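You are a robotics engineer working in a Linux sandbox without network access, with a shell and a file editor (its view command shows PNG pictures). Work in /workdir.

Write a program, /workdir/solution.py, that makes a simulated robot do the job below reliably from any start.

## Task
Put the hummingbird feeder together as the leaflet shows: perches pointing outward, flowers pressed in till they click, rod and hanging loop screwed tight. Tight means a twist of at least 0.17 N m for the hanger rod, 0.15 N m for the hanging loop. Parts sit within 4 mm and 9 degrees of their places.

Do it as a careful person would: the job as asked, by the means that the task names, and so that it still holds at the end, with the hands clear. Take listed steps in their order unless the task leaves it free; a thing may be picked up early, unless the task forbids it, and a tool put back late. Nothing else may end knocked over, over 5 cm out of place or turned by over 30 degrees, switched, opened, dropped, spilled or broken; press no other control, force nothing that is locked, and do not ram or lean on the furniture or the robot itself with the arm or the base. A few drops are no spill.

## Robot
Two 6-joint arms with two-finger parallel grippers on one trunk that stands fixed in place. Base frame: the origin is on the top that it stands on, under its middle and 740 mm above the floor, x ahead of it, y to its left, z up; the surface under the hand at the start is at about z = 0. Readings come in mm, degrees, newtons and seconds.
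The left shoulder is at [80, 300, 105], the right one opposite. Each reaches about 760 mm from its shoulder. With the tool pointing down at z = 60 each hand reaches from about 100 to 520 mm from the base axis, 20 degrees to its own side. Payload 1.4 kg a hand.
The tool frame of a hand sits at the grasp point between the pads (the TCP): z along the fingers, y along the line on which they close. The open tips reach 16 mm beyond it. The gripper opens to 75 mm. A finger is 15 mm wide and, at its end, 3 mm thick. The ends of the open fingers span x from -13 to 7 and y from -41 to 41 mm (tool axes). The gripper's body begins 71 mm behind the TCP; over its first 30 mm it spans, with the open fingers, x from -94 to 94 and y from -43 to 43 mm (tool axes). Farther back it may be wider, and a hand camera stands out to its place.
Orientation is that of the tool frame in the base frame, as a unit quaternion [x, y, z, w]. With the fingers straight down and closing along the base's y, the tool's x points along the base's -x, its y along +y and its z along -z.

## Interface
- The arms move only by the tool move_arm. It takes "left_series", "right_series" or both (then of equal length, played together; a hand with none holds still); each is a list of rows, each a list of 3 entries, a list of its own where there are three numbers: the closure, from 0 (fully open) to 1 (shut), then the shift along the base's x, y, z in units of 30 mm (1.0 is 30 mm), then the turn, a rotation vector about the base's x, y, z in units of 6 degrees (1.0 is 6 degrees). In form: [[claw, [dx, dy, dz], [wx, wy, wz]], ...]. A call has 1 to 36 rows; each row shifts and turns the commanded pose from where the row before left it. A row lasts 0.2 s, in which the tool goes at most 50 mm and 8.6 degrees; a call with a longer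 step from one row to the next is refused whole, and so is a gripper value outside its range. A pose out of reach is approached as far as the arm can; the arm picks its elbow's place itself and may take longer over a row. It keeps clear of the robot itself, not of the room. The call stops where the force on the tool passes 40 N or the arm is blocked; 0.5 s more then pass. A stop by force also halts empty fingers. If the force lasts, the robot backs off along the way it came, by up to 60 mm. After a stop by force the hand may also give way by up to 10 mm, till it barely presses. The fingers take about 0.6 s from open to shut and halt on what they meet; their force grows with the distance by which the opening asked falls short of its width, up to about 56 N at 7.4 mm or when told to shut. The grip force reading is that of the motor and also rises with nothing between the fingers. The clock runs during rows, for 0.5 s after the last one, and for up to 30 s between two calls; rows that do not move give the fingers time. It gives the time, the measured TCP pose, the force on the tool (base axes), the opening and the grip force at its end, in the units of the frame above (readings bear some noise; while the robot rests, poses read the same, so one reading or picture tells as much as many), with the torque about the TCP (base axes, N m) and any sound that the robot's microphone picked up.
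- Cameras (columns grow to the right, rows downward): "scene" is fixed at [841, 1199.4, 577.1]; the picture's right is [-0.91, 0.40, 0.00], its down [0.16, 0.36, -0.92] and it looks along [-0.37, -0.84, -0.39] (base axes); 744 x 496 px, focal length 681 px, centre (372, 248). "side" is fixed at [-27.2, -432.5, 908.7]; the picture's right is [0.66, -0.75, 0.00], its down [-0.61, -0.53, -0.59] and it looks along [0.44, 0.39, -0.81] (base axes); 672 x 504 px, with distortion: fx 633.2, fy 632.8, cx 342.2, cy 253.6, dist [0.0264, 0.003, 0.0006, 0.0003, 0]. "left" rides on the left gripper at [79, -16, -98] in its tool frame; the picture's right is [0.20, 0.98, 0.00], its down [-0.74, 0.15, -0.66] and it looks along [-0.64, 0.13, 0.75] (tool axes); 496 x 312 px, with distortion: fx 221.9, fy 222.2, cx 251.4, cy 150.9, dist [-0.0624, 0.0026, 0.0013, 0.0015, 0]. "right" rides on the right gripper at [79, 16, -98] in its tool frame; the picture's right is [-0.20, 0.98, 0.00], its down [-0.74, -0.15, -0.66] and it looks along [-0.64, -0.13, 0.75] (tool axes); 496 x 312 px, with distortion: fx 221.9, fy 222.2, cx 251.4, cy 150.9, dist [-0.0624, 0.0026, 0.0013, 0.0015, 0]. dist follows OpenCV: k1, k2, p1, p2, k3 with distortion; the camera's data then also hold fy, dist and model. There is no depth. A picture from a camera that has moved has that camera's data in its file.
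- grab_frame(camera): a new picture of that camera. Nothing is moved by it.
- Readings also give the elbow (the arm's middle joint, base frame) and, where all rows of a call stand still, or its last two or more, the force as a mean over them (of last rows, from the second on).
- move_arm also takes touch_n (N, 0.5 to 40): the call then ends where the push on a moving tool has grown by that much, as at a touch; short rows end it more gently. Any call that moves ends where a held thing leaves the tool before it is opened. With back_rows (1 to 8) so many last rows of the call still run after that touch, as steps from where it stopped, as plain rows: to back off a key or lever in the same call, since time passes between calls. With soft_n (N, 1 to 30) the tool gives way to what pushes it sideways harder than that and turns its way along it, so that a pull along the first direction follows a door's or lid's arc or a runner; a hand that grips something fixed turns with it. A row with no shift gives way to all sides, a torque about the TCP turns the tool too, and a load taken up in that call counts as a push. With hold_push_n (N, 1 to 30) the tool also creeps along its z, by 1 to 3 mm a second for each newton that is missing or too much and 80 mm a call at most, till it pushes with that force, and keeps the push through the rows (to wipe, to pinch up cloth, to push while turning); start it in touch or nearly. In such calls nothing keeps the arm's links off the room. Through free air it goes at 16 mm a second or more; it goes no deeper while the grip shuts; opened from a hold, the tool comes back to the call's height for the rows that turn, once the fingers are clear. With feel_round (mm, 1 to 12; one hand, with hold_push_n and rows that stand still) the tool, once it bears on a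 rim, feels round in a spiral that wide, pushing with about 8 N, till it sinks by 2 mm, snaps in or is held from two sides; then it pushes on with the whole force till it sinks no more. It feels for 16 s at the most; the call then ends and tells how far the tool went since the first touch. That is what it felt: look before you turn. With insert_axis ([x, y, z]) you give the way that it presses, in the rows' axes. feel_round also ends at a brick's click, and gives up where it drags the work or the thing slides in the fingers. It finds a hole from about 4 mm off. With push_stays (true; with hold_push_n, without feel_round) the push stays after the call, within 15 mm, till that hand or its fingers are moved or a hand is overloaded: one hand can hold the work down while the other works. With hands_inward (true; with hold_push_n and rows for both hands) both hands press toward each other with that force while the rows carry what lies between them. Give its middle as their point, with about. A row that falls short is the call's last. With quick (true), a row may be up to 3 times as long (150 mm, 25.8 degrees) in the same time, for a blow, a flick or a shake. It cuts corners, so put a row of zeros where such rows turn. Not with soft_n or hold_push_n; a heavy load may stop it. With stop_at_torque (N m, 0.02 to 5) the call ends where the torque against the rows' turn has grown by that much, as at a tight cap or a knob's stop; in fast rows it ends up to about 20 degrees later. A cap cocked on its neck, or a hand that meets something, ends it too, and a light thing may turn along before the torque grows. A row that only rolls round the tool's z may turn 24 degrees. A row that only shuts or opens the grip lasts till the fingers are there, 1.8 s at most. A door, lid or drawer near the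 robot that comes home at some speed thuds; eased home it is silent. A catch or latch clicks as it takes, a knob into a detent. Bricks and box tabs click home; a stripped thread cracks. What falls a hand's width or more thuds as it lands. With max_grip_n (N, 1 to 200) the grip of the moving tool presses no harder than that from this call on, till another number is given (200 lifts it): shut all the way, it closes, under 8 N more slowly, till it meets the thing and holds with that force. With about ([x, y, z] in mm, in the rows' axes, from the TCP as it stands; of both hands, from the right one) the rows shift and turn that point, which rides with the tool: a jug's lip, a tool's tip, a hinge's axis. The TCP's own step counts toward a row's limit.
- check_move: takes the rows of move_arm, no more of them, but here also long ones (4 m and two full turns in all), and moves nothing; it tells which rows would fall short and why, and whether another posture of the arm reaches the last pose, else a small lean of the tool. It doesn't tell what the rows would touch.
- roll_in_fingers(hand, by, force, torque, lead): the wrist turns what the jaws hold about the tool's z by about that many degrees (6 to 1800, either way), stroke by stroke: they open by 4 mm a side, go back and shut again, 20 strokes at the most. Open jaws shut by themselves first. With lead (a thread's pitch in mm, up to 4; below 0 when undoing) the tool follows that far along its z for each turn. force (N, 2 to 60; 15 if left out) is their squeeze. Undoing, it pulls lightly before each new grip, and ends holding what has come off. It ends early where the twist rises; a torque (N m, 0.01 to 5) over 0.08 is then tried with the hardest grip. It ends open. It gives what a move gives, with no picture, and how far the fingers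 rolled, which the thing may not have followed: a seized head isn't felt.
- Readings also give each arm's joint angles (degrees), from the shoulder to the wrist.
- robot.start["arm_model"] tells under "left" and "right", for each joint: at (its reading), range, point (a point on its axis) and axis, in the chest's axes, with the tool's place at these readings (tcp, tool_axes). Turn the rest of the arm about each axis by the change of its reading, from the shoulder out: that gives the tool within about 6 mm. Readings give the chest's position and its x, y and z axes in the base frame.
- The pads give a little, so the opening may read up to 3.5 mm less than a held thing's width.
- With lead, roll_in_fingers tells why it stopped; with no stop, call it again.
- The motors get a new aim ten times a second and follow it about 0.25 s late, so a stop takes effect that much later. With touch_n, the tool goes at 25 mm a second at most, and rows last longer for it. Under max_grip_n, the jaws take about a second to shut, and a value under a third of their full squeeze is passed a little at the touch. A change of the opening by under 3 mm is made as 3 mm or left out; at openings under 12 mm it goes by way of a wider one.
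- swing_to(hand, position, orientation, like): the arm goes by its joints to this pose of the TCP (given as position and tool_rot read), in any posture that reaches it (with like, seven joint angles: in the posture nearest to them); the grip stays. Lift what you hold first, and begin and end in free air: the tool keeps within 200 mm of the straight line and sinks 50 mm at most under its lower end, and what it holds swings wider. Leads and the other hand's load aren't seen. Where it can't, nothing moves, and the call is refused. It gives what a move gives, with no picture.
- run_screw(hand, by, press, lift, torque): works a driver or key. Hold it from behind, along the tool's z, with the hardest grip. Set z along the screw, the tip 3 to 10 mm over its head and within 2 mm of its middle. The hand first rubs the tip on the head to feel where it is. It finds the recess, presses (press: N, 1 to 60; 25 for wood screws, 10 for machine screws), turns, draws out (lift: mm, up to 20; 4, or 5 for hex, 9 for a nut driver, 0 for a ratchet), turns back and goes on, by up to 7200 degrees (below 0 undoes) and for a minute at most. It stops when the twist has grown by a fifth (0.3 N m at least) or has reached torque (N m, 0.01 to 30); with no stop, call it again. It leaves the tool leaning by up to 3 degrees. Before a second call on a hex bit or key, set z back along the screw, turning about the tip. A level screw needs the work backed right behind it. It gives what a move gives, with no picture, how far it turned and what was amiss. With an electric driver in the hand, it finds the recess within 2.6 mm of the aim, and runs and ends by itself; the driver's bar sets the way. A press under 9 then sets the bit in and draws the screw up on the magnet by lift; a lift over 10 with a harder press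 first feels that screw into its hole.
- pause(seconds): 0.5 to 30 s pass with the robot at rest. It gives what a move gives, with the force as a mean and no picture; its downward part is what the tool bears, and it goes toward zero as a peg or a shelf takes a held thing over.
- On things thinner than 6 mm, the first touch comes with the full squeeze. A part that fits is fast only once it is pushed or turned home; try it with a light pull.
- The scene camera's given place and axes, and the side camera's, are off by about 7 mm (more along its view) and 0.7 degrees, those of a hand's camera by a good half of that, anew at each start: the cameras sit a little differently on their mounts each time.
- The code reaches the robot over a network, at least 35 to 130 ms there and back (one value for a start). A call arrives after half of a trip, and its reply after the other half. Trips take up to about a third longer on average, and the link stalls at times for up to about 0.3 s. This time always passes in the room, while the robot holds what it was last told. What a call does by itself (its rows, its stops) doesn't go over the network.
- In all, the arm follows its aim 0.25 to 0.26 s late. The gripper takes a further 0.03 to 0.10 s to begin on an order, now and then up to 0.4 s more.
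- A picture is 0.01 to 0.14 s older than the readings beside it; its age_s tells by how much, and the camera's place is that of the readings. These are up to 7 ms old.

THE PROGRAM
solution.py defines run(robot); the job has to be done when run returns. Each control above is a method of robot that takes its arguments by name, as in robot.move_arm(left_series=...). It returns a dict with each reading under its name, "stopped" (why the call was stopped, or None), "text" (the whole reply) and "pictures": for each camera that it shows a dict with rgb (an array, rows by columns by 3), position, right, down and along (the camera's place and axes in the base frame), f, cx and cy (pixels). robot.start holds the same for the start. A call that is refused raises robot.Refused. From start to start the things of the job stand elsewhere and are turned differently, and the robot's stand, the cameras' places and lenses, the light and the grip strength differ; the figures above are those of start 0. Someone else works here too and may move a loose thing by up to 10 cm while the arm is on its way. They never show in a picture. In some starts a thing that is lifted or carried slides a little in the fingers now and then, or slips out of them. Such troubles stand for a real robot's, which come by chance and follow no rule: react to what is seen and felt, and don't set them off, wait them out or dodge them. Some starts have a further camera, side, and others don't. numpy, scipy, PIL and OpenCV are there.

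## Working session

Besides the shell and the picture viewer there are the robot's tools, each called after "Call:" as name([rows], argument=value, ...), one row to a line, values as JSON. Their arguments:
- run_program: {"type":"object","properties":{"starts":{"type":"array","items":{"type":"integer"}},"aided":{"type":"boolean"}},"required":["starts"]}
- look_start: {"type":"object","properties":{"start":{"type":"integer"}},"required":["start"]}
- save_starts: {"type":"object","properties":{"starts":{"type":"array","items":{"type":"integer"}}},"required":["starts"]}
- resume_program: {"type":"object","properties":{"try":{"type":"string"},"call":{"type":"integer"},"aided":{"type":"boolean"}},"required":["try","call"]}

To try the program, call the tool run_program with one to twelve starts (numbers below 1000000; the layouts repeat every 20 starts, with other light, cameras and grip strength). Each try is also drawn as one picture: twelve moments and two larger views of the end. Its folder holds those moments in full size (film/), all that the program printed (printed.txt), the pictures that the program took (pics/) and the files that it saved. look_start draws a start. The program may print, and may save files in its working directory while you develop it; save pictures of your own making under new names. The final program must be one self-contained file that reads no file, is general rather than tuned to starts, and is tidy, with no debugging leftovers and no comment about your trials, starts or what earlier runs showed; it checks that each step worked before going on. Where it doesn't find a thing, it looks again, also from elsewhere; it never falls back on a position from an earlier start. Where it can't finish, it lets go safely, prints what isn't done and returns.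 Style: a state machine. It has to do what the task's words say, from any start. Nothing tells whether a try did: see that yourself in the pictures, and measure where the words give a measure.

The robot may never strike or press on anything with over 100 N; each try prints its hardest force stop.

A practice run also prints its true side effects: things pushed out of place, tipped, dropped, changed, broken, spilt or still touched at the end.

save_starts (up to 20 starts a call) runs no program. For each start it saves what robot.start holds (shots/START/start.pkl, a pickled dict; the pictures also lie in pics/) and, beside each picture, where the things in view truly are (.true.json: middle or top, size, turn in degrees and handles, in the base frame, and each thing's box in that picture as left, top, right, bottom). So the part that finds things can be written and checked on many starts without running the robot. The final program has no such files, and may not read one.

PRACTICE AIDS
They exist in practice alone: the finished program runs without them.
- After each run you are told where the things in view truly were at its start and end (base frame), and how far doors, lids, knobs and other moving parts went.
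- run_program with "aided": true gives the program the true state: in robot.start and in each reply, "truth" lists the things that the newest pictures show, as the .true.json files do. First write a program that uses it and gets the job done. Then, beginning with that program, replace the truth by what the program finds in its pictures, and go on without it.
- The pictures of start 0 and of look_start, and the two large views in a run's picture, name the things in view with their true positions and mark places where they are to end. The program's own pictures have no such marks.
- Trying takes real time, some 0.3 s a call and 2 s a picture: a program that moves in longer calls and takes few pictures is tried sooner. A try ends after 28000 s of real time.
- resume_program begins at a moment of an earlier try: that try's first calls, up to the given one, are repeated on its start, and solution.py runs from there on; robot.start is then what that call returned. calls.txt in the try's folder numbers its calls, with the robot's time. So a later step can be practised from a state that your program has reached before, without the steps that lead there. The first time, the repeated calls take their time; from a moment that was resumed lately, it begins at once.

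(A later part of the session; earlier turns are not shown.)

```bash
cd /workdir && cat src/p90* | head -520
```

```text
# ---------------------------------------------------------------- the job
WANTED = [(COVER, 1), (FLOWER, 4), (MOAT, 1), (ROD, 1), (LOOP, 1), (PERCH, 4)]   # the plainest colours first
WHOLE_TABLE = on_table(10, TABLE[10::10, 10::10]).reshape(-1, 3)
PATIENCE, MOST_STATES = 12, 900   # setbacks in a row without a part gained; states in all
AMPLE, TIGHT, BARELY_TIGHT = 0.4, 0.27, 0.19   # N m: the twist aimed at; what will do; what will do if the pads keep slipping
IDLE_TWIST = 0.06                              # what the motors' friction adds to the reading


class Job:
    """The state machine: each state does one step, checks it and returns the next state."""

    def __init__(self, robot):
        self.robot = robot
        self.arms = [Arm(robot, name) for name in SIDES]
        self.world = World(self.arms)
        self.world.things = [Thing(kind, np.eye(4)) for kind in (UNSEEN_PARTS, UNSEEN_ROD, UNSEEN_LEAFLET)]
        self.feeder = self.move = self.seat = self.stroke = self.lost = None
        self.views, self.leads = [], []   # views that still show how things lie; spots worth a closer look
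        self.taps = []                    # by how much the part seemed too high whenever it met the rim of its socket
        self.missed = None                # where a part was last given up for lost
        self.mute = 0                     # flowers that would not click, however they were pressed
        self.calibrated = self.sited = self.astray = self.watched = self.home = self.inspected = False
        self.rounds = self.searches = self.setbacks = self.tries = self.presses = self.turned = self.stalls = self.draws = 0

    def run(self):
        state = self.begin
        for _ in range(MOST_STATES):
            try:
                state = state()
            except (Trouble, self.robot.Refused) as trouble:
                print(f"{state.__name__}: {trouble}")
                self.setbacks += 1
                state = self.recover
            if state is None or self.setbacks > PATIENCE:
                break
        self.stand_down()

    @property
    def step(self):
        return self.feeder.steps_left()[0]

    @property
    def clicks(self):
        return sum(arm.clicks for arm in self.arms)

    def decide(self):
        if self.feeder is None:
            return self.find_basin
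        if not self.calibrated:
            return self.calibrate_arms
        if self.astray:
            return self.find_feeder_again
        if self.lost:
            return self.stand_back
        if any(arm.load for arm in self.arms):
            return self.line_up if self.move.mounts else self.lay_down
        if any(len(self.world.all(kind)) < count for kind, count in WANTED):
            return self.search
        if not self.sited:
            return self.choose_site
        self.feeder.unclicked = len(self.feeder.parts(FLOWER)) - self.clicks - self.mute
        if not self.feeder.steps_left():
            return None if self.inspected else self.inspect
        if self.feeder.slack(self.step):
            return self.take_thread if self.step.thread else self.press_flower
        return self.choose_part

    # ------------------------------------------------------------ looking
    def look_from(self, arm, postures):
        self.world.park(self.world.other(arm))
        views = []
        for q in postures:
            self.world.go(arm, q)
            views.append(self.world.look(arm))
        return views

    def survey(self, spots, count):
        """Views down on some spots of the table, by each arm that is near enough."""
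        self.rounds += 1
        views = []
        for arm in self.arms:
            near = spots[np.linalg.norm(spots[:, :2] - arm.foot, axis=1) < 660]
            if len(near):
                self.world.park(self.world.other(arm))
                views += self.look_from(arm, lookouts(self.world, arm, near, count, self.rounds))
        return views

    def close_looks(self, point, count, arm=None, near=190, far=270):
        """Views of a point from different sides."""
        self.rounds += 1
        arm = arm or min(self.arms, key=lambda arm: norm(point[:2] - arm.foot) + 1000 * bool(arm.load))
        self.world.park(self.world.other(arm))
        Q = vantages(self.world, arm, point, near, far, seed=self.rounds)
        Q = Q if len(Q) > 10 else vantages(self.world, arm, point, near, far + 200, 3000, seed=self.rounds)
        return self.look_from(arm, handy(arm, Q, point, count) if len(Q) else [])

    def begin(self):
        for arm in self.arms:
            arm.resync()
            arm.grip(WIDEST)
        return self.decide

    def find_basin(self):
        self.views += self.survey(WHOLE_TABLE, 6)
        for arm in self.arms:
            own = [view for view in self.views if view.arm is arm]
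            arm.white = np.median([view.own_white() for view in own], 0) if own else None
            for view in own:
                view.balance(arm.white)
        T = find_basin(self.views, BASIN.mesh)
        if T is None:
            raise Trouble("the basin is not in sight")
        self.feeder = Feeder(self.world, self.world.add(BASIN, T, []))
        return self.decide

    def calibrate_arms(self):
        """Looks at the basin from all round and learns from that where hands and cameras truly are."""
        basin = self.feeder.basin
        self.rounds += 1
        for arm in reversed(self.arms):
            self.world.park(self.world.other(arm))
            Q = vantages(self.world, arm, basin.centre, 200, 340, 2000, 30, seed=self.rounds)
            self.views += self.look_from(arm, varied(Q, arm.q, 8) if len(Q) else [])
        fingers = {arm: fit_fingers(arm, self.views) for arm in self.arms}
        for _ in range(2):
            seen = [(view, sight_basin(view, BASIN.mesh, basin.T)) for view in self.views]
            sightings = [Sighting(view, basin, found) for view, found in seen if found.score > 0.55 and found.seen > 150]
            if min(sum(s.arm is arm for s in sightings) for arm in self.arms) < 5 or np.median(calibrate(self.arms, sightings, fingers)) > 4:
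                self.world.drop(BASIN)
                self.feeder, self.views = None, []
                raise Trouble("the views of the basin do not agree")
            for view in self.views:
                self.world.frame(view)
        self.calibrated = True
        self.world.explain(self.views)
        return self.take_stock

    def take_stock(self):
        """Finds in the views what has not been found yet."""
        world, self.leads = self.world, []
        for kind, probes, turns in FURNISHINGS:
            if not world.all(kind):
                score, T = find_furnishing(self.views, kind, probes, turns)
                if score > 0.2:
                    views = best_views(self.views, apply(T, kind.centre * (1, 1, 0.3)), 8)
                    world.add(kind, fit(views, kind.mesh, T, spread((6, 6, 0.01), (0.01, 0.01, 3))).T, self.views)
        for kind, count in WANTED:
            doubtful = find_parts(world, self.views, kind, count - len(world.all(kind)), np.interp(self.searches, (1, 5), (0.66, 0.5)))
            self.leads += doubtful[:count - len(world.all(kind))]
        for unseen, found in ((UNSEEN_LEAFLET, world.all(LEAFLET)), (UNSEEN_ROD, world.all(ROD)), (UNSEEN_PARTS, self.decide() != self.search)):
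            if found:
                world.drop(unseen)
        return self.decide

    def search(self):
        """Looks again for missing parts: closely where they may be, and now and then over the whole table."""
        self.searches += 1
        self.setbacks += self.searches > 3
        if self.leads and self.searches % 3:
            views = [view for spot in self.leads for view in self.close_looks(np.r_[spot[:2], 10], 3)]
        else:
            views = self.survey(WHOLE_TABLE, 6)
        self.world.explain(views, (BASIN, COVER) if self.sited else ())
        self.views = (self.views + views)[-40:] if self.searches % 4 else views
        return self.take_stock

    def lose(self, thing, spot):
        """Notes that a thing is not where it was taken to be, so that it is looked for round a spot."""
        self.views, self.leads, self.searches = [], [spot], 0
        if thing is self.feeder.basin:
            self.astray = True
        else:
            self.lost = thing

    def stand_back(self):
        """Takes the hands away from a lost part. Unless it has fallen right into its seat, they keep out of where it may be."""
        thing = self.lost
        with contextlib.suppress(Trouble):
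            for arm in self.arms:
                self.world.park(arm)
                arm.grip(WIDEST)
            if thing.place is not None:
                views = self.close_looks(thing.centre, 3, self.move.arm)
                self.feeder.sight(views)
                found, seated = self.sight_mounted(thing, views)
                if seated and found.score > 0.55:
                    self.lost = None
                    return self.check_part
        self.world.things.remove(thing)
        self.world.things += [Thing(kind, np.eye(4)) for kind in [UNSEEN_PARTS] + [UNSEEN_ROD] * (thing.kind is ROD)]
        self.lost = None
        return self.decide

    def sight_feeder(self, views, others=None, doubt=4.0):
        if not self.feeder.sight(views, others, doubt):
            self.lose(self.feeder.basin, self.feeder.basin.centre)
            raise Trouble("the feeder is not where it was")

    def find_feeder_again(self):
        feeder, middle = self.feeder, self.feeder.basin.centre
        self.searches += 1
        views = self.close_looks(middle, 3, None, 300, 380) if self.searches % 3 else self.survey(WHOLE_TABLE, 4)
        T = find_basin(views, feeder.mesh(), heading(feeder.T[:3, 0]))
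        if T is None:
            raise Trouble("the feeder is not in sight")
        feeder.move_to(T)
        self.astray = not feeder.sight(best_views(views, feeder.basin.centre, 3))
        self.sited &= norm(feeder.basin.centre - middle) < 20 or len(feeder.parts(ROD)) > 0
        return self.decide

    # ------------------------------------------------------------ choosing
    def layouts(self, thing):
        """Ways to put a thing down, as poses and prices; the better sort first."""
        if thing is self.feeder.basin:
            yield basin_sites(self.world, thing, self.feeder.parts())
            return
        if thing.kind is self.step.kind:
            yield or_dropped(*handy_layouts(self.world, thing, self.feeder.goals(self.step), self.step.rise))
        yield or_dropped(*turned_layouts(self.world, thing))

    def plan_laying(self, thing):
        moves = (plan_move(self.world, thing, *layouts, firm=False) for layouts in self.layouts(thing))
        return next((move for move in moves if move.cost < np.inf), Move())

    def choose_site(self):
        """The feeder is built where both hands reach all of it."""
        self.move = self.plan_laying(self.feeder.basin)
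        self.sited = self.move.cost == np.inf or gap(self.move.goal, self.feeder.T)[0] < 1
        return self.decide if self.sited else self.approach

    def choose_part(self):
        """Takes the handiest part for the step; if none can go straight on, one is laid better, or what is in its way."""
        world, step = self.world, self.step
        loose = self.feeder.loose(step.kind)
        self.move = handiest(plan_move(world, thing, self.feeder.goals(step), rise=step.rise) for thing in loose)
        self.move.mounts, self.seat, self.watched, self.tries, self.taps = self.move.cost < np.inf, None, False, 0, []
        if not self.move.mounts:
            self.move = handiest(map(self.plan_laying, loose))
        if self.move.cost == np.inf:
            near = [thing for kind, _ in WANTED for thing in self.feeder.loose(kind)
                    if any(0 < norm(thing.centre - part.centre) < kind.size + 60 for part in loose)]
            self.move = handiest(map(self.plan_laying, near))
        if self.move.cost == np.inf:
            world.failed = []
            self.lose(loose[0], loose[0].centre)
            raise Trouble(f"there is no way to take the {step.kind.name}")
        return self.approach

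    # ------------------------------------------------------------ taking
    def give_up_taking(self, why):
        thing = self.move.thing
        self.world.failed.append(thing.T @ self.move.tool)
        self.lose(thing, thing.centre)
        raise Trouble(why)

    def sight_part(self, thing, views):
        """Corrects the pose of a thing that lies on the table; gives it up for lost if it is not there."""
        if thing is self.feeder.basin:
            there = self.feeder.sight(views)
        else:
            found = refit(views, thing, self.world.meshes_near(thing.centre, 120, [thing]))
            found_again = self.missed is not None and norm(self.missed - thing.centre) < 6
            there = found.score > (0.3 if found_again else 0.62)
            thing.T = settled(thing.kind, found.T) if there and found.score > 0.5 else thing.T
        if not there:
            self.missed = thing.centre
            self.give_up_taking(f"the {thing.kind.name} is not as it was seen")

    def approach(self):
        world, move = self.world, self.move
        arm, thing, before = move.arm, move.thing, move.thing.T
        Q = arm.reach(np.array([moved(thing.T @ move.tool, height * UP) for height in (65, 50, LIFT)]))
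        q = Q[np.argmax(arm.room(Q) > 2)]
        wide = world.clearance(arm, q[None], hand_balls(arm.side, WIDEST), other=False)[0] > 10
        world.park(world.other(arm))
        arm.grip(WIDEST if wide else move.grip.width + SLACK)
        self.views = self.look_from(arm, [q])
        self.sight_part(thing, self.views)
        same = (np.array(gap(before @ move.tool, thing.T @ move.tool)) < (15, 25)).all()
        return self.grasp if same and taking_costs(world, arm, thing, move.grip, move.tool[None])[0] < np.inf else self.decide

    def grasp(self):
        world, move = self.world, self.move
        arm, thing, grip = move.arm, move.thing, move.grip
        arm.grip(grip.width + SLACK)
        arm.line(moved(thing.T @ move.tool, 20 * UP))
        self.sight_part(thing, [world.look(arm)] + self.views)
        self.views, self.missed, T = [], None, thing.T @ move.tool
        tip = apply(inv(move.tool), grip.spot)
        arm.line(T, 4)
        if apply(arm.pose, tip)[2] > apply(T, tip)[2] + 1.2:
            arm.nod(tip, apply(T, tip)[2])
        arm.grip(0, grip.squeeze)
        if not fits(arm.width, grip.width):
            self.give_up_taking(f"the fingers did not close on the {thing.kind.name} as they should")
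        arm.load, arm.hold = thing, grip.squared(inv(arm.pose) @ thing.T)
        arm.line(moved(T, LIFT * UP), 5, push=np.r_[0, 0, BASIN_WEIGHT * (thing.kind is BASIN), 0, 0, 0])
        self.sight_load(arm, world.look(arm))
        return self.decide

    def sight_load(self, arm, view):
        """Checks that a hand still holds its load, and measures how."""
        if not fits(arm.width, self.move.grip.width):
            raise Trouble(f"the {arm.load.kind.name} has slipped in the fingers")
        found = fit_held(view, self.move, self.world.meshes_near(arm.pose[:3, 3], 80, [arm.load]))
        if found.score > 0.5:
            hold = inv(arm.pose) @ found.T
            arm.hold = blend(arm.hold, hold, 0.55 if (np.array(gap(hold, arm.hold)) < (1.5, 3)).all() else 1)
        return found.score > 0.5

    # ------------------------------------------------------------ putting down
    def let_go(self, arm, width, rise):
        """Opens the fingers as wide as there is room for, and takes them away without brushing anything.

        A flower is pushed lightly till they are open, or the arm would pull it out as it springs back."""
        if arm.push.any():
            arm.press(5 * (arm.load.kind is FLOWER))
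        arm.load = None
        openings = np.minimum(width + np.array([24, 16, 8]), WIDEST)
        costs, paths = zip(*(self.world.way_out(arm, opening, rise) for opening in openings))
        k = int(np.argmin(np.array(costs) + (0, 0.05, 0.1)))
        arm.grip(openings[k])
        arm.follow(paths[k], FREE)

    def lay_down(self):
        world, move = self.world, self.move
        arm, thing = move.arm, move.thing
        for goals, prices in self.layouts(thing):
            k = cheapest_end(world, arm, thing, goals @ inv(arm.hold), prices, move.grip, LIFT)[1]
            if k is not None:
                break
        else:
            raise Trouble(f"there is no place for the {thing.kind.name}")
        self.sight_load(arm, self.look_from(arm, [moved(goals[k], LIFT * UP) @ inv(arm.hold)])[0])
        arm.line(goals[k] @ inv(arm.hold), 4, free=False)
        lowest = apply(arm.hold, thing.kind.mesh.V[apply(arm.pose @ arm.hold, thing.kind.mesh.V)[:, 2].argmin()])
        arm.nod(lowest, apply(goals[k], thing.kind.mesh.V)[:, 2].min() - 1.5)
        thing.T = arm.pose @ arm.hold
        self.let_go(arm, move.grip.width, LIFT)
        if thing is self.feeder.basin:
            self.feeder.move_to(levelled(thing.T))
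            self.sited, self.astray = True, not self.feeder.sight(self.close_looks(thing.centre, 2, arm))
        else:
            self.setbacks += 1
            self.lose(thing, thing.centre)
        return self.decide

    # ------------------------------------------------------------ putting together
    def goal(self, above=0.0):
        return moved(self.feeder.parts(self.step.carrier)[0].T @ self.seat, above * UP)

    def height(self, arm):
        """How far the part in a hand is above its seat."""
        return (arm.pose @ arm.hold - self.goal())[2, 3]

    def measure(self, arm, doubt):
        """One picture tells both how the part is held and where its socket is, so the arm's own errors drop out."""
        view = self.world.look(arm)
        load = arm.load.kind.mesh.at(arm.pose @ arm.hold)
        self.sight_feeder([view], load, doubt)
        if self.step.carrier is COVER:
            self.feeder.sight_cover([view], load)
        if not self.sight_load(arm, view):
            self.move.mounts = False
            raise Trouble(f"the {arm.load.kind.name} is not seen well in the fingers")
        if self.watched:
            self.cross_check(arm, view)

    def cross_check(self, arm, own):
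        """The other hand's camera looks across the holding hand's line of sight, and corrects where the socket is."""
        feeder, view = self.feeder, self.world.look(self.world.other(arm))
        T, mesh, gripper = arm.pose @ arm.hold, arm.load.kind.mesh, gripper_mesh(arm.width).at(arm.pose)
        whole = fit([view], feeder.mesh(), feeder.T, spread((5, 5, 3), (0.5, 0.5, 2)), mesh.at(T) + gripper, 16, levelled(feeder.T), most=400)
        others = feeder.mesh().at(whole.T) + gripper
        part = fit([view], mesh, best_shift(view, mesh, T, 8, others), spread(3, 3), others, 4, T, np.zeros(3))
        if min(whole.score, part.score) > 0.5:
            miss = (feeder.T @ inv(whole.T) @ part.T - T)[:3, 3]
            mine, theirs = vagueness(own, T[:3, 3]), vagueness(view, T[:3, 3]) + np.linalg.inv(part.info)[:3, :3]
            feeder.move_to(moved(feeder.T, -mine @ np.linalg.solve(mine + theirs, miss)))

    def post_watcher(self, arm):
        self.rounds += 1
        q = watching_posture(self.world, self.world.other(arm), self.rounds)
        if q is not None:
            self.world.go(self.world.other(arm), q)
            self.watched, self.taps = True, []

    def line_up(self):
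        step, arm = self.step, self.move.arm
        tools = self.feeder.goals(step) @ inv(arm.hold)
        prices = np.array([gap(T, arm.pose)[1] / 200 for T in tools])
        k = cheapest_end(self.world, arm, arm.load, shift(z=2) @ tools, prices, self.move.grip, step.rise)[1]
        self.tries += 1
        if k is None or self.tries > 5:
            self.move.mounts = False
            return self.lay_down
        self.seat = self.feeder.seats(step)[k]
        if not self.watched or gap(tools[k], arm.pose)[1] > 10:
            self.world.park(self.world.other(arm))
            self.watched = False
        self.world.go(arm, moved(tools[k], step.rise * UP))
        self.measure(arm, 4)
        if gap(tools[k], self.goal() @ inv(arm.hold))[1] > 6:
            return self.line_up
        if not self.watched and (self.taps or step.kind in (MOAT, LOOP)):
            self.post_watcher(arm)
            self.measure(arm, 2)
        return self.enter

    def aim_off(self, arm):
        """How far beside the socket to aim. A picture leaves distances in doubt, and the height of a tap on the rim tells them."""
        sight = unit(apply(arm.pose, arm.hold[:3, 3]) - apply(arm.pose, arm.mount[:3, 3]))
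        error = np.clip(sum(self.taps) / (len(self.taps) + 0.2) / sight[2], -3, 3) * sight * (1, 1, 0) * (not self.watched)
        k = max(len(self.taps) - 1, 0)
        return error + rz(heading(sight)) @ (0.8 * np.cos(2.4 * k), 0.4 * np.sin(2.4 * k), 0) * k ** 0.5

    def enter(self):
        """Sets the part's end into the mouth of its socket."""
        step, arm = self.step, self.move.arm
        off = self.aim_off(arm)
        for _ in range(3):
            arm.hover(moved(self.goal(step.touch), off) @ inv(arm.hold), arm.hold[:3, 3], step.lead + 4)
            self.measure(arm, 1.5)
            if norm(arm.miss(arm.hold[:3, 3], self.goal(step.touch)[:3, 3] + off)) < 0.9:
                break
        arm.nod(arm.hold[:3, 3], self.goal(step.touch - 7)[2, 3])
        if -3.5 < self.height(arm) - step.touch < -1.5:
            arm.stir(5, 6)
        if self.height(arm) - step.touch < -3.5:
            return self.push_home
        self.measure(arm, 1.5)
        self.taps.append(self.height(arm) - step.touch)
        arm.line(moved(arm.pose, (step.lead + 10) * UP), 4)
        return self.enter if len(self.taps) % (4 if self.watched else 2) else self.line_up

    def push_home(self):
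        step, arm, clicks = self.step, self.move.arm, self.clicks
        arm.line(moved(arm.pose, -self.height(arm) * UP), 2.5, free=False)
        arm.press(3)
        for force in (9, 16) if step.kind is FLOWER else ():
            if self.clicks <= clicks:
                arm.press(force, 4)
        for radius in (4, 7):
            if self.height(arm) > min(0.4 * step.touch, 5.5) and self.clicks <= clicks:
                arm.stir(radius, 8)
        if step.kind is LOOP:
            self.measure(arm, 1.5)
        aside = norm((arm.pose @ arm.hold - self.goal())[:2, 3])
        if self.clicks <= clicks and not (-2.5 < self.height(arm) < min(0.55 * step.touch, 6.5) and aside < 6.5):
            raise Trouble(f"the {step.kind.name} did not go home")
        self.feeder.attach(arm.load, inv(self.feeder.T) @ self.goal())
        self.let_go(arm, self.move.grip.width, step.rise)
        return self.check_part

    def press_flower(self):
        """While a click is missing, the flowers are pressed in turn with the tips of the shut fingers, the newest one first."""
        world, grip, clicks = self.world, FIRM_GRIPS[FLOWER][0], self.clicks
        flowers = sorted(self.feeder.parts(FLOWER), key=lambda flower: flower is not self.move.thing)
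        if self.presses > 2 * len(flowers):
            self.mute, self.presses = self.mute + 1, 0
            return self.decide
        flower, self.presses = flowers[self.presses % len(flowers)], self.presses + 1
        tools = moved(flower.T, 2 * UP) @ grip.tools
        ways = [(*cheapest_end(world, arm, flower, tools, np.array([sum(gap(T, arm.pose)) / 100 for T in tools]), grip, 25), arm) for arm in self.arms]
        _, k, arm = min(ways, key=lambda way: way[0])
        if k is None:
            raise Trouble("no hand gets at the flower")
        world.park(world.other(arm))
        arm.grip(grip.width + 8)
        world.go(arm, moved(tools[k], 25 * UP))
        self.feeder.sight([world.look(arm)], doubt=2)
        arm.grip(0, 10)
        top = apply(flower.T, (0, 0, 22))
        arm.hover(moved(tools[k], top - apply(tools[k], FINGERTIP)), FINGERTIP, 5, 0.8)
        arm.nod(FINGERTIP, top[2] - 3)
        for force in (10, 16, 22, 28, 33):
            if self.clicks <= clicks:
                arm.press(force, 4)
        arm.press(0)
        arm.line(moved(arm.pose, 30 * UP), 5)
        arm.grip(grip.width + 8)
        if self.clicks > clicks:
            self.presses = 0
        return self.decide

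    def sight_mounted(self, thing, views):
        """Fits a mounted part afresh; gives the fit, and whether that is in its place."""
        found = fit(views, thing.kind.mesh, thing.T, spread(2, 5), self.feeder.mesh([thing]).at(self.feeder.T))
        tilt = gap(found.T, thing.T)[1] if thing.kind is PERCH else angle_between(found.T[:3, 2], UP) / DEG
        return found, norm(apply(found.T, thing.kind.centre) - thing.centre) < 3.5 and tilt < 8

    def confirm(self, thing, views, arm=None):
        """Makes sure that a mounted part sits in its place, by a closer look if need be. If it does not, it counts as loose again."""
        found, seated = self.sight_mounted(thing, views)
        if seated and found.score > 0.55:
            return
        views = self.close_looks(thing.centre, 3, arm)
        self.sight_feeder(views)
        found, seated = self.sight_mounted(thing, views)
        if seated and found.score > 0.35:
            return
        if found.score > 0.55:
            thing.T = found.T
        else:
            self.lose(thing, thing.centre)
        thing.place, thing.tight = None, False
        raise Trouble(f"the {thing.kind.name} does not sit in its place")

    def check_part(self):
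        arm, thing = self.move.arm, self.move.thing
        views = [self.world.look(arm)]
        self.feeder.sight(views)
        self.confirm(thing, views, arm)
        print(f"{thing.kind.name} {len(self.feeder.parts(thing.kind))} is on")
        self.setbacks = self.tries = self.turned = self.stalls = self.draws = 0
        self.world.failed = []
        return self.decide

    # ------------------------------------------------------------ screwing
    def hub(self):
```

```bash
cd /workdir && sed -n 520,700p src/p90_job.py; cat build.sh; cat tmp/h.py
```

```text
    def hub(self):
        return apply(self.feeder.T, (0, 0, self.step.thread.height))

    def facing(self):
        """The heading of the part that is being screwed on, if it is a flat one."""
        return heading(self.feeder.parts(LOOP)[0].T[:3, 0]) if self.step.kind is LOOP else None

    def take_thread(self):
        """Brings an open hand round the part, where it has a long stroke before it."""
        world, thread, facing = self.world, self.step.thread, self.facing()
        strokes = plan_strokes(world, self.hub(), thread)
        if not strokes:
            raise Trouble(f"no hand can turn the {self.step.kind.name}")
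        self.stroke = max(strokes, key=lambda stroke: min(stroke.room(facing if self.home else None), 170 * DEG)
                          + stroke.tool[2, 2] * -0.8 + 0.2 * (stroke.arm is self.move.arm))
        arm, start = self.stroke.arm, self.stroke.start(facing)
        world.park(world.other(arm))
        arm.grip(thread.opening)
        self.sight_feeder(self.look_from(arm, [self.stroke.at(self.hub(), start)[0] @ shift(z=-35)]))
        arm.line(self.stroke.at(self.hub(), start)[0], 5)
        return self.tighten if self.home else self.screw

    def swing(self, to, down=0.0, step=7.5, **how):
        """Leads the hand round the feeder's axis to a heading."""
        stroke = self.stroke
        headings = np.linspace(stroke.now(), to, int(abs(to - stroke.now()) / (step * DEG)) + 2)[1:]
        stroke.arm.follow(stroke.arm.reach(stroke.at(self.hub() - down * UP, headings)), **how)

    def run_up(self):
        """Leads the open hand back and a little forward again, so that the joints' friction won't pass for torque. Gives its heading."""
        start = min(self.stroke.start(self.facing()), self.stroke.first - 6 * DEG)
        self.swing(start + 6 * DEG, still=0)
        self.swing(start)
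        return start

    def twist(self, to, limit, **how):
        """Turns the part in the fingers; tells whether its torque reached a limit."""
        try:
            self.swing(to, free=False, stop_at_torque=limit, **how)
        except Trouble as trouble:
            if "torque" not in str(trouble):
                raise
            return True
        return False

    def grip_thread(self, squeeze):
        self.stroke.arm.grip(0, squeeze)
        if self.stroke.arm.width < self.step.thread.width - 3.5:
            raise Trouble(f"the fingers missed the {self.step.kind.name}")

    def note_turn(self, facing):
        """Books where the part that is being screwed on has got to."""
        step = self.step
        sunk = step.thread.travel if self.home else min(self.turned, step.thread.travel)
        self.feeder.attach(self.feeder.parts(step.kind)[0], pose(rz(facing - heading(self.feeder.T[:3, 0])), step.seats[0][:3, 3] - sunk * UP))

    def screw(self):
        """One stroke. A stall shows that the thread is home if it comes when it is due, or again and again."""
        kind, thread, stroke, arm = self.step.kind, self.step.thread, self.stroke, self.stroke.arm
        self.grip_thread(thread.squeeze)
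        start = stroke.now()
        stalled = arm.width > thread.width + 4 or self.twist(stroke.last, 0.12, down=0.4)
        self.turned, self.stalls = self.turned + (start - stroke.now()) / (2 * np.pi), (self.stalls + 1) * stalled
        self.home = stalled and (self.turned > thread.turns or self.stalls > 2)
        self.note_turn(stroke.now())
        if self.turned > 2 * thread.travel + 4:
            raise Trouble(f"the {kind.name} does not come home")
        arm.grip(thread.opening)
        if not stalled:
            self.swing(stroke.start(self.facing()))
        elif not self.home:
            self.run_up()
        view = self.world.look(arm)
        self.feeder.sight([view], doubt=1.5)
        if self.home and kind is LOOP:
            loop = self.feeder.parts(LOOP)[0]
            fits = [fit([view], LOOP.mesh, loop.T @ pose(rz(turn * DEG)), spread(1, (1, 1, 15)), reach=4) for turn in (0, 20, 40)]
            self.note_turn(heading(max(fits, key=lambda found: found.score).T[:3, 0]))
            if stroke.room(self.facing()) < 45 * DEG:
                self.back_off(arm)
                return self.take_thread
        return self.tighten if self.home else self.screw

    def tighten(self):
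        """Presses the feeder down so that it stays, and draws the thread up bit by bit till the twist is ample or the pads slip."""
        thread, stroke, arm = self.step.thread, self.stroke, self.stroke.arm
        thing, start = self.feeder.parts(self.step.kind)[0], self.run_up()
        self.grip_thread(200)
        arm.press(thread.press)
        twist = 0.0
        for to in np.arange(start, max(start - thread.draw * DEG, stroke.last), -6 * DEG)[1:]:
            if twist < AMPLE:
                twist = max(twist, AMPLE if self.twist(to, AMPLE, step=2, still=0) else arm.felt[5] - IDLE_TWIST)
        arm.press(0)
        self.home = twist > 0.1
        self.turned, self.draws = self.turned + (start - stroke.now()) / (2 * np.pi), self.draws + self.home
        self.note_turn(stroke.now())
        arm.grip(thread.opening)
        self.back_off(arm)
        if twist > TIGHT or (self.draws > 3 and twist > BARELY_TIGHT):
            print(f"{thing.kind.name} is tight, at about {twist:.2f} N m")
            thing.tight, self.home, self.setbacks = True, False, 0
        elif self.draws > 5:
            raise Trouble(f"the {thing.kind.name} does not get tight")
        return self.decide

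    def inspect(self):
        """A last look at the small parts, which a hand might have brushed out of their places."""
        views = self.close_looks(apply(self.feeder.T, (0, 0, 50)), 3, None, 280, 360)
        self.feeder.sight(views)
        for thing in self.feeder.parts(PERCH) + self.feeder.parts(FLOWER):
            self.confirm(thing, views)
        self.inspected = True
        return self.decide

    # ------------------------------------------------------------ when something has gone wrong
    def back_off(self, arm):
        """Takes a hand away from whatever it is close to."""
        if self.world.clearance(arm, arm.q[None], arm.balls(), other=False)[0] < 12:
            arm.follow(self.world.way_out(arm, arm.width, 50)[1])

    def recover(self):
        """Stops pushing, notes what has been dropped, and brings the hands into free air."""
        self.watched = False
        for arm in self.arms:
            if arm.load and arm.width < self.move.grip.width / 2:
                if self.move.mounts and self.seat is not None and norm((arm.pose - self.goal())[:2, 3]) < 70:
                    self.feeder.attach(arm.load, inv(self.feeder.T) @ self.goal())
                self.lose(arm.load, arm.pose[:3, 3])
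                arm.load = None
            with contextlib.suppress(Trouble):
                arm.press(-BASIN_WEIGHT * (arm.load is not None and arm.load.kind is BASIN))
            with contextlib.suppress(Trouble):
                if not arm.load and arm.closure == 1:
                    arm.grip(min(arm.width + SLACK, WIDEST))
                self.back_off(arm)
            arm.resync()
        return self.decide

    def stand_down(self):
        """Lets go safely, takes the hands clear and tells what is not done."""
        for action in [self.lay_down] * any(arm.load for arm in self.arms) + [self.recover] * bool(self.setbacks) + [
                lambda arm=arm: self.world.park(arm) for arm in self.arms]:
            try:
                action()
            except (Trouble, self.robot.Refused) as trouble:
                print(f"standing down: {trouble}")
        if self.lost:
            self.world.things.remove(self.lost)
        left = [step.kind.name for step in (self.feeder.steps_left() if self.feeder else STEPS)] + ["a flower has not clicked"] * self.mute
        print("not done: " + ", ".join(left) if left else "the feeder is together")


def run(robot):
    Job(robot).run()
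#!/bin/sh
# build.sh final -> self-contained solution.py ; build.sh dev -> harness
cd /workdir
if [ "$1" = final ]; then python - <<'PY'
import glob
open('solution.py','w').write('\n\n\n'.join(open(f).read().strip('\n') for f in sorted(glob.glob('src/p??_*.py')))+'\n')
PY
else printf "import sys;sys.path.insert(0,'/workdir/tmp')\nimport h\ndef run(robot): h.main(robot)\n" > solution.py; fi
# dev harness around Job: logging, state pickles, overlay pictures
from xlib import *
import dev,io,traceback,resource
T0=time.time()
STATES='begin decide find_basin calibrate_arms take_stock search stand_back find_feeder_again choose_site choose_part approach grasp lay_down line_up enter push_home press_flower check_part take_thread screw tighten inspect recover'.split()
def statics():
    D={}
    for n,v in vars(dev).items():
        if isinstance(v,Kind): D['K'+n]=v
    for nm,G in (('F',FIRM_GRIPS),('L',LOOSE_GRIPS)):
        for k,L in G.items():
            for i,g in enumerate(L): D[f'G{nm}{k.name}{i}']=g
    return D
def save_job(job,name):
    D={id(v):k for k,v in statics().items()};D[id(job.robot)]='robot'
    class P(pickle.Pickler):
        def persistent_id(s,o): return D.get(id(o))
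    d={k:v for k,v in job.__dict__.items() if not callable(v) or k=='robot'}
    if len(d['views'])>3: d['views']=[]
    R=[a.reply for a in job.arms]
    for a in job.arms: a.reply={k:v for k,v in a.reply.items() if k!='pictures'}
    for v in d['views']: v._maps={}
    with open(name,'wb') as f: P(f).dump(d)
def load_job(robot,name):
    D=statics();D['robot']=robot
    class U(pickle.Unpickler):
        def persistent_load(s,k): return D[k]
    job=Job(robot);job.__dict__.update(U(open(name,'rb')).load())
    job.world.__dict__.setdefault('failed',[])
    for a in job.arms: a.__dict__.setdefault('shunned',[]);a.__dict__.setdefault('clicks',len(job.feeder.parts(FLOWER))*(a.side>0))
    job.feeder.__dict__.setdefault('unclicked',0)
    return job
class Rob(Counted):
    clock=0
    def __getattr__(s,k):
        def f(**a):
            s.n+=1;s.last=getattr(s.r,k)(**a)
            s.clock=s.last.get('clock',s.clock)
            if s.last.get('truth'): s.truth=s.last['truth']
            if s.last.get('heard'): log('  heard',s.last['heard'])
            if s.last.get('stopped'): log('  STOP',s.last['stopped'][:100],*[(s.last[h+'_wrist_force'],s.last[h+'_ft_torque'],s.last[h+'_joint angles']) for h in('left','right') if h+'_series' in a])
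            if [k for k in s.last if 'out of reach' in k]: log('  SHORT',*[(s.last[h+'_position'],s.last[h+'_joint angles']) for h in('left','right') if h+'_series' in a])
            return s.last
        return f
LOGF=None
def log(*a):
    print(*a,file=LOGF,flush=True)
FITS={};CUR=['',0];VREC=[]
def hook(job,robot):
    _fit=dev.fit
    def fit(views,mesh,T,*a,**k):
        f=_fit(views,mesh,T,*a,**k)
        if CUR[0] not in('find_basin','calibrate_arms','take_stock') and views:
            for v in views[:3]:
                if hasattr(v,'n'): FITS.setdefault(v.n,[v,CUR[0],{}])[2][len(mesh.V)]=(mesh,f.T,f.score)
            c=(mesh.V.min(0)+mesh.V.max(0))/2
            log('    fit',names.get(id(mesh),'asm'),'v%s'%[getattr(v,'n',0) for v in views],'s %.2f seen %d'%(f.score,f.seen),'d',(difference(f.T,T,c)*[1,1,1,57.3,57.3,57.3]).round(1))
        return f
    names={id(k.mesh):k.name for k in KN.values()};dev.fit=fit
    _look=World.look
    def look(s,arm):
        v=_look(s,arm);v.n=robot.n;VREC.append(dict(n=v.n,state=CUR[0],side=arm.side,bent=v.bent,opening=v.opening,mate=v.mate,T=v.T,white=v.white));return v
    World.look=look
    def wrap_(cls,name,after):
        g=getattr(cls,name)
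        def w(s,*a,**k):
            r=g(s,*a,**k);after(s,r,*a,**k);return r
        setattr(cls,name,w)
    def hgt(arm):
        return ' h %.1f'%job.height(arm) if CUR[0] in('enter','push_home') and arm.load else ''
    wrap_(Arm,'grip',lambda s,r,w,q=200:log('   grip',round(w),'->',s.width,'g',s.reply[s.name+'_grasp_force']))
    wrap_(Arm,'hover',lambda s,r,T,tip,*a:log('   hover miss',s.miss(tip,apply(T,tip))[:2].round(1),'n',robot.n,hgt(s)))
    wrap_(Arm,'nod',lambda s,r,tip,h:log('   nod to %.1f at %.1f'%(h,apply(s.pose,tip)[2]),'F',s.felt[:3].round(1),hgt(s)))
    wrap_(Arm,'press',lambda s,r,f,*a:log('   press',f,'F',s.felt[:3].round(1),hgt(s)))
    wrap_(Arm,'stir',lambda s,r,*a:log('   stir',a,'F',s.felt[:3].round(1),hgt(s)))
    wrap_(Arm,'line',lambda s,r,T,*a,**k:log('   line err',(s.pose-T)[:3,3].round(1),'F',s.felt[:3].round(1),hgt(s)))
    wrap_(Job,'swing',lambda s,r,to,*a,**k:log('   swing to %.0f at %.0f'%(to/DEG,s.stroke.now()/DEG),'F',s.stroke.arm.felt[:3].round(1),'Mz %.2f'%s.stroke.arm.felt[5],'z %.1f'%s.stroke.arm.pose[2,3],'off',(apply(s.stroke.arm.pose@inv(s.stroke.tool),np.zeros(3))-s.hub())[:2].round(1),s.stroke.arm.name[0],'lean %d'%(np.arccos(-s.stroke.tool[2,2])/DEG)))
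    wrap_(Job,'measure',lambda s,r,arm,d:log('   rel',(inv(s.goal())@arm.pose@arm.hold)[:3,3].round(1),(rotvec((inv(s.goal())@arm.pose@arm.hold)[:3,:3])/DEG).round(1),'miss',arm.miss(arm.hold[:3,3],s.goal(s.step.touch)[:3,3])[:2].round(1)))
    _cc=Job.cross_check
    def cc(s,arm,own):
        b=s.feeder.T.copy();_cc(s,arm,own);log('   cross',(s.feeder.T-b)[:3,3].round(1),'sights',*[unit(apply(arm.pose,arm.hold[:3,3])-(a.pose@a.mount)[:3,3]).round(1) for a in (arm,s.world.other(arm))])
    Job.cross_check=cc
    def state(name):
        g=getattr(Job,name)
        def w(s):
            if name=='decide': return g(s)
            CUR[0]=name;t=time.process_time();tiles()
            log('%s call %d t %.0f'%(name,robot.n,robot.clock))
            if name not in('begin','find_basin','calibrate_arms','take_stock'): save_job(s,f'st/{robot.n}_{name}.pkl')
            try: r=g(s)
            except (Trouble,robot.Refused) as e: log('  TROUBLE',e);raise
            m=s.move
            if name in('choose_part','choose_site') and m.arm: log('  plan',m.thing.kind.name,m.thing.centre.round(),m.thing.T[2,:3],m.arm.name,'mount' if m.mounts else 'lay','w',m.grip.width,'cost %.1f'%m.cost,'tilts %d %d'%tuple(np.arccos(-(T@m.tool)[2,2])/DEG for T in (m.thing.T,m.goal)),'to',m.goal[:3,3].round())
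            if name=='take_stock': log('  stock',[(k.name,len(s.world.all(k))) for k,n in WANTED+[(TRAY,1),(BOARD,1),(LEAFLET,1)] if len(s.world.all(k))!=n],'leads',s.leads)
            if name=='tighten' and 'truth' in robot.__dict__: robot.grab_frame(camera='scene')
            if name in('check_part','tighten','lay_down') or name=='screw':
                th=m.thing;c=apply(th.T,TC[th.kind.name]);L=[t for t in getattr(robot,'truth',[]) if KN.get(t['name']) is th.kind] if 'truth' in robot.__dict__ else []
                if L: t_=min(L,key=lambda t:norm(c-t['centre']));log('  truth',t_['centre'],t_['yaw'],t_['tilt'],'mine',c.round(1),yaws(robot) if name in('screw','tighten') else '')
            if time.process_time()-t>3: log('  cpu %.0f'%(time.process_time()-t))
            if STOP and STOP(s,name): return None
            return r
        w.__name__=name;setattr(Job,name,w)
    for n in STATES:
        if hasattr(Job,n): state(n)
def yaws(robot):
    Y={k:[t['yaw'] for t in robot.truth if k in t['name']] for k in('rod','loop','basin')}
    if not(Y['rod'] and Y['basin']): return ''
    return 'rod-basin %.0f loop-rod %.0f basin %.0f'%((Y['rod'][0]-Y['basin'][0])%360,(Y['loop'][0]-Y['rod'][0])%360 if Y['loop'] else -1,Y['basin'][0])
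STOP=None
TILES={}
def tiles():
    for n,(v,st_,D) in sorted(FITS.items()):
        L=sorted(D.values(),key=lambda d:len(d[0].V));small=L[0]
        TILES[n]=label(overlay(v,[(m,T) for m,T,_ in L],half=None if len(L)==1 else 95,size=240,centre=None if len(L)==1 else v.project(apply(small[1],small[0].V.mean(0)))[0]),'%d %s '%(n,st_[:6])+' '.join('%.2f'%d[2] for d in L))
    FITS.clear()
def pictures():
    tiles();P=[TILES[n] for n in sorted(TILES)]
    for k in range(0,len(P),40): mont(P[k:k+40],'m%d.png'%(k//40),8)
    pickle.dump(TILES,open('tiles.pkl','wb'))
def main(robot,resume=None,stop=None,script=None,plan=None):
    global LOGF,STOP
    LOGF=open('log.txt','w');STOP=stop;os.makedirs('st',exist_ok=True);robot=Rob(robot)
    if resume:
        f=glob.glob(f'/workdir/runs/{resume[0]}_start*/st/{resume[1]}_{resume[2]}.pkl') if '_' not in resume[0] else [f'/workdir/runs/{resume[0]}/st/{resume[1]}_{resume[2]}.pkl']
        job=load_job(robot,f[0]);robot.n=resume[1];Job.begin=lambda s:getattr(s,resume[2])
    else: job=Job(robot)
    hook(job,robot)
    import drops;drops.install(robot,plan)
    try: script(job,robot) if script else job.run()
    except Exception: log(traceback.format_exc());print(traceback.format_exc()[-700:])
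    finally:
        log('end call %d t %.0f cpu %.0f wall %.0f mem %.0f'%(robot.n,robot.clock,time.process_time(),time.time()-T0,resource.getrusage(resource.RUSAGE_SELF).ru_maxrss/1024));pickle.dump(VREC,open('vrec.pkl','wb'));pictures()
```

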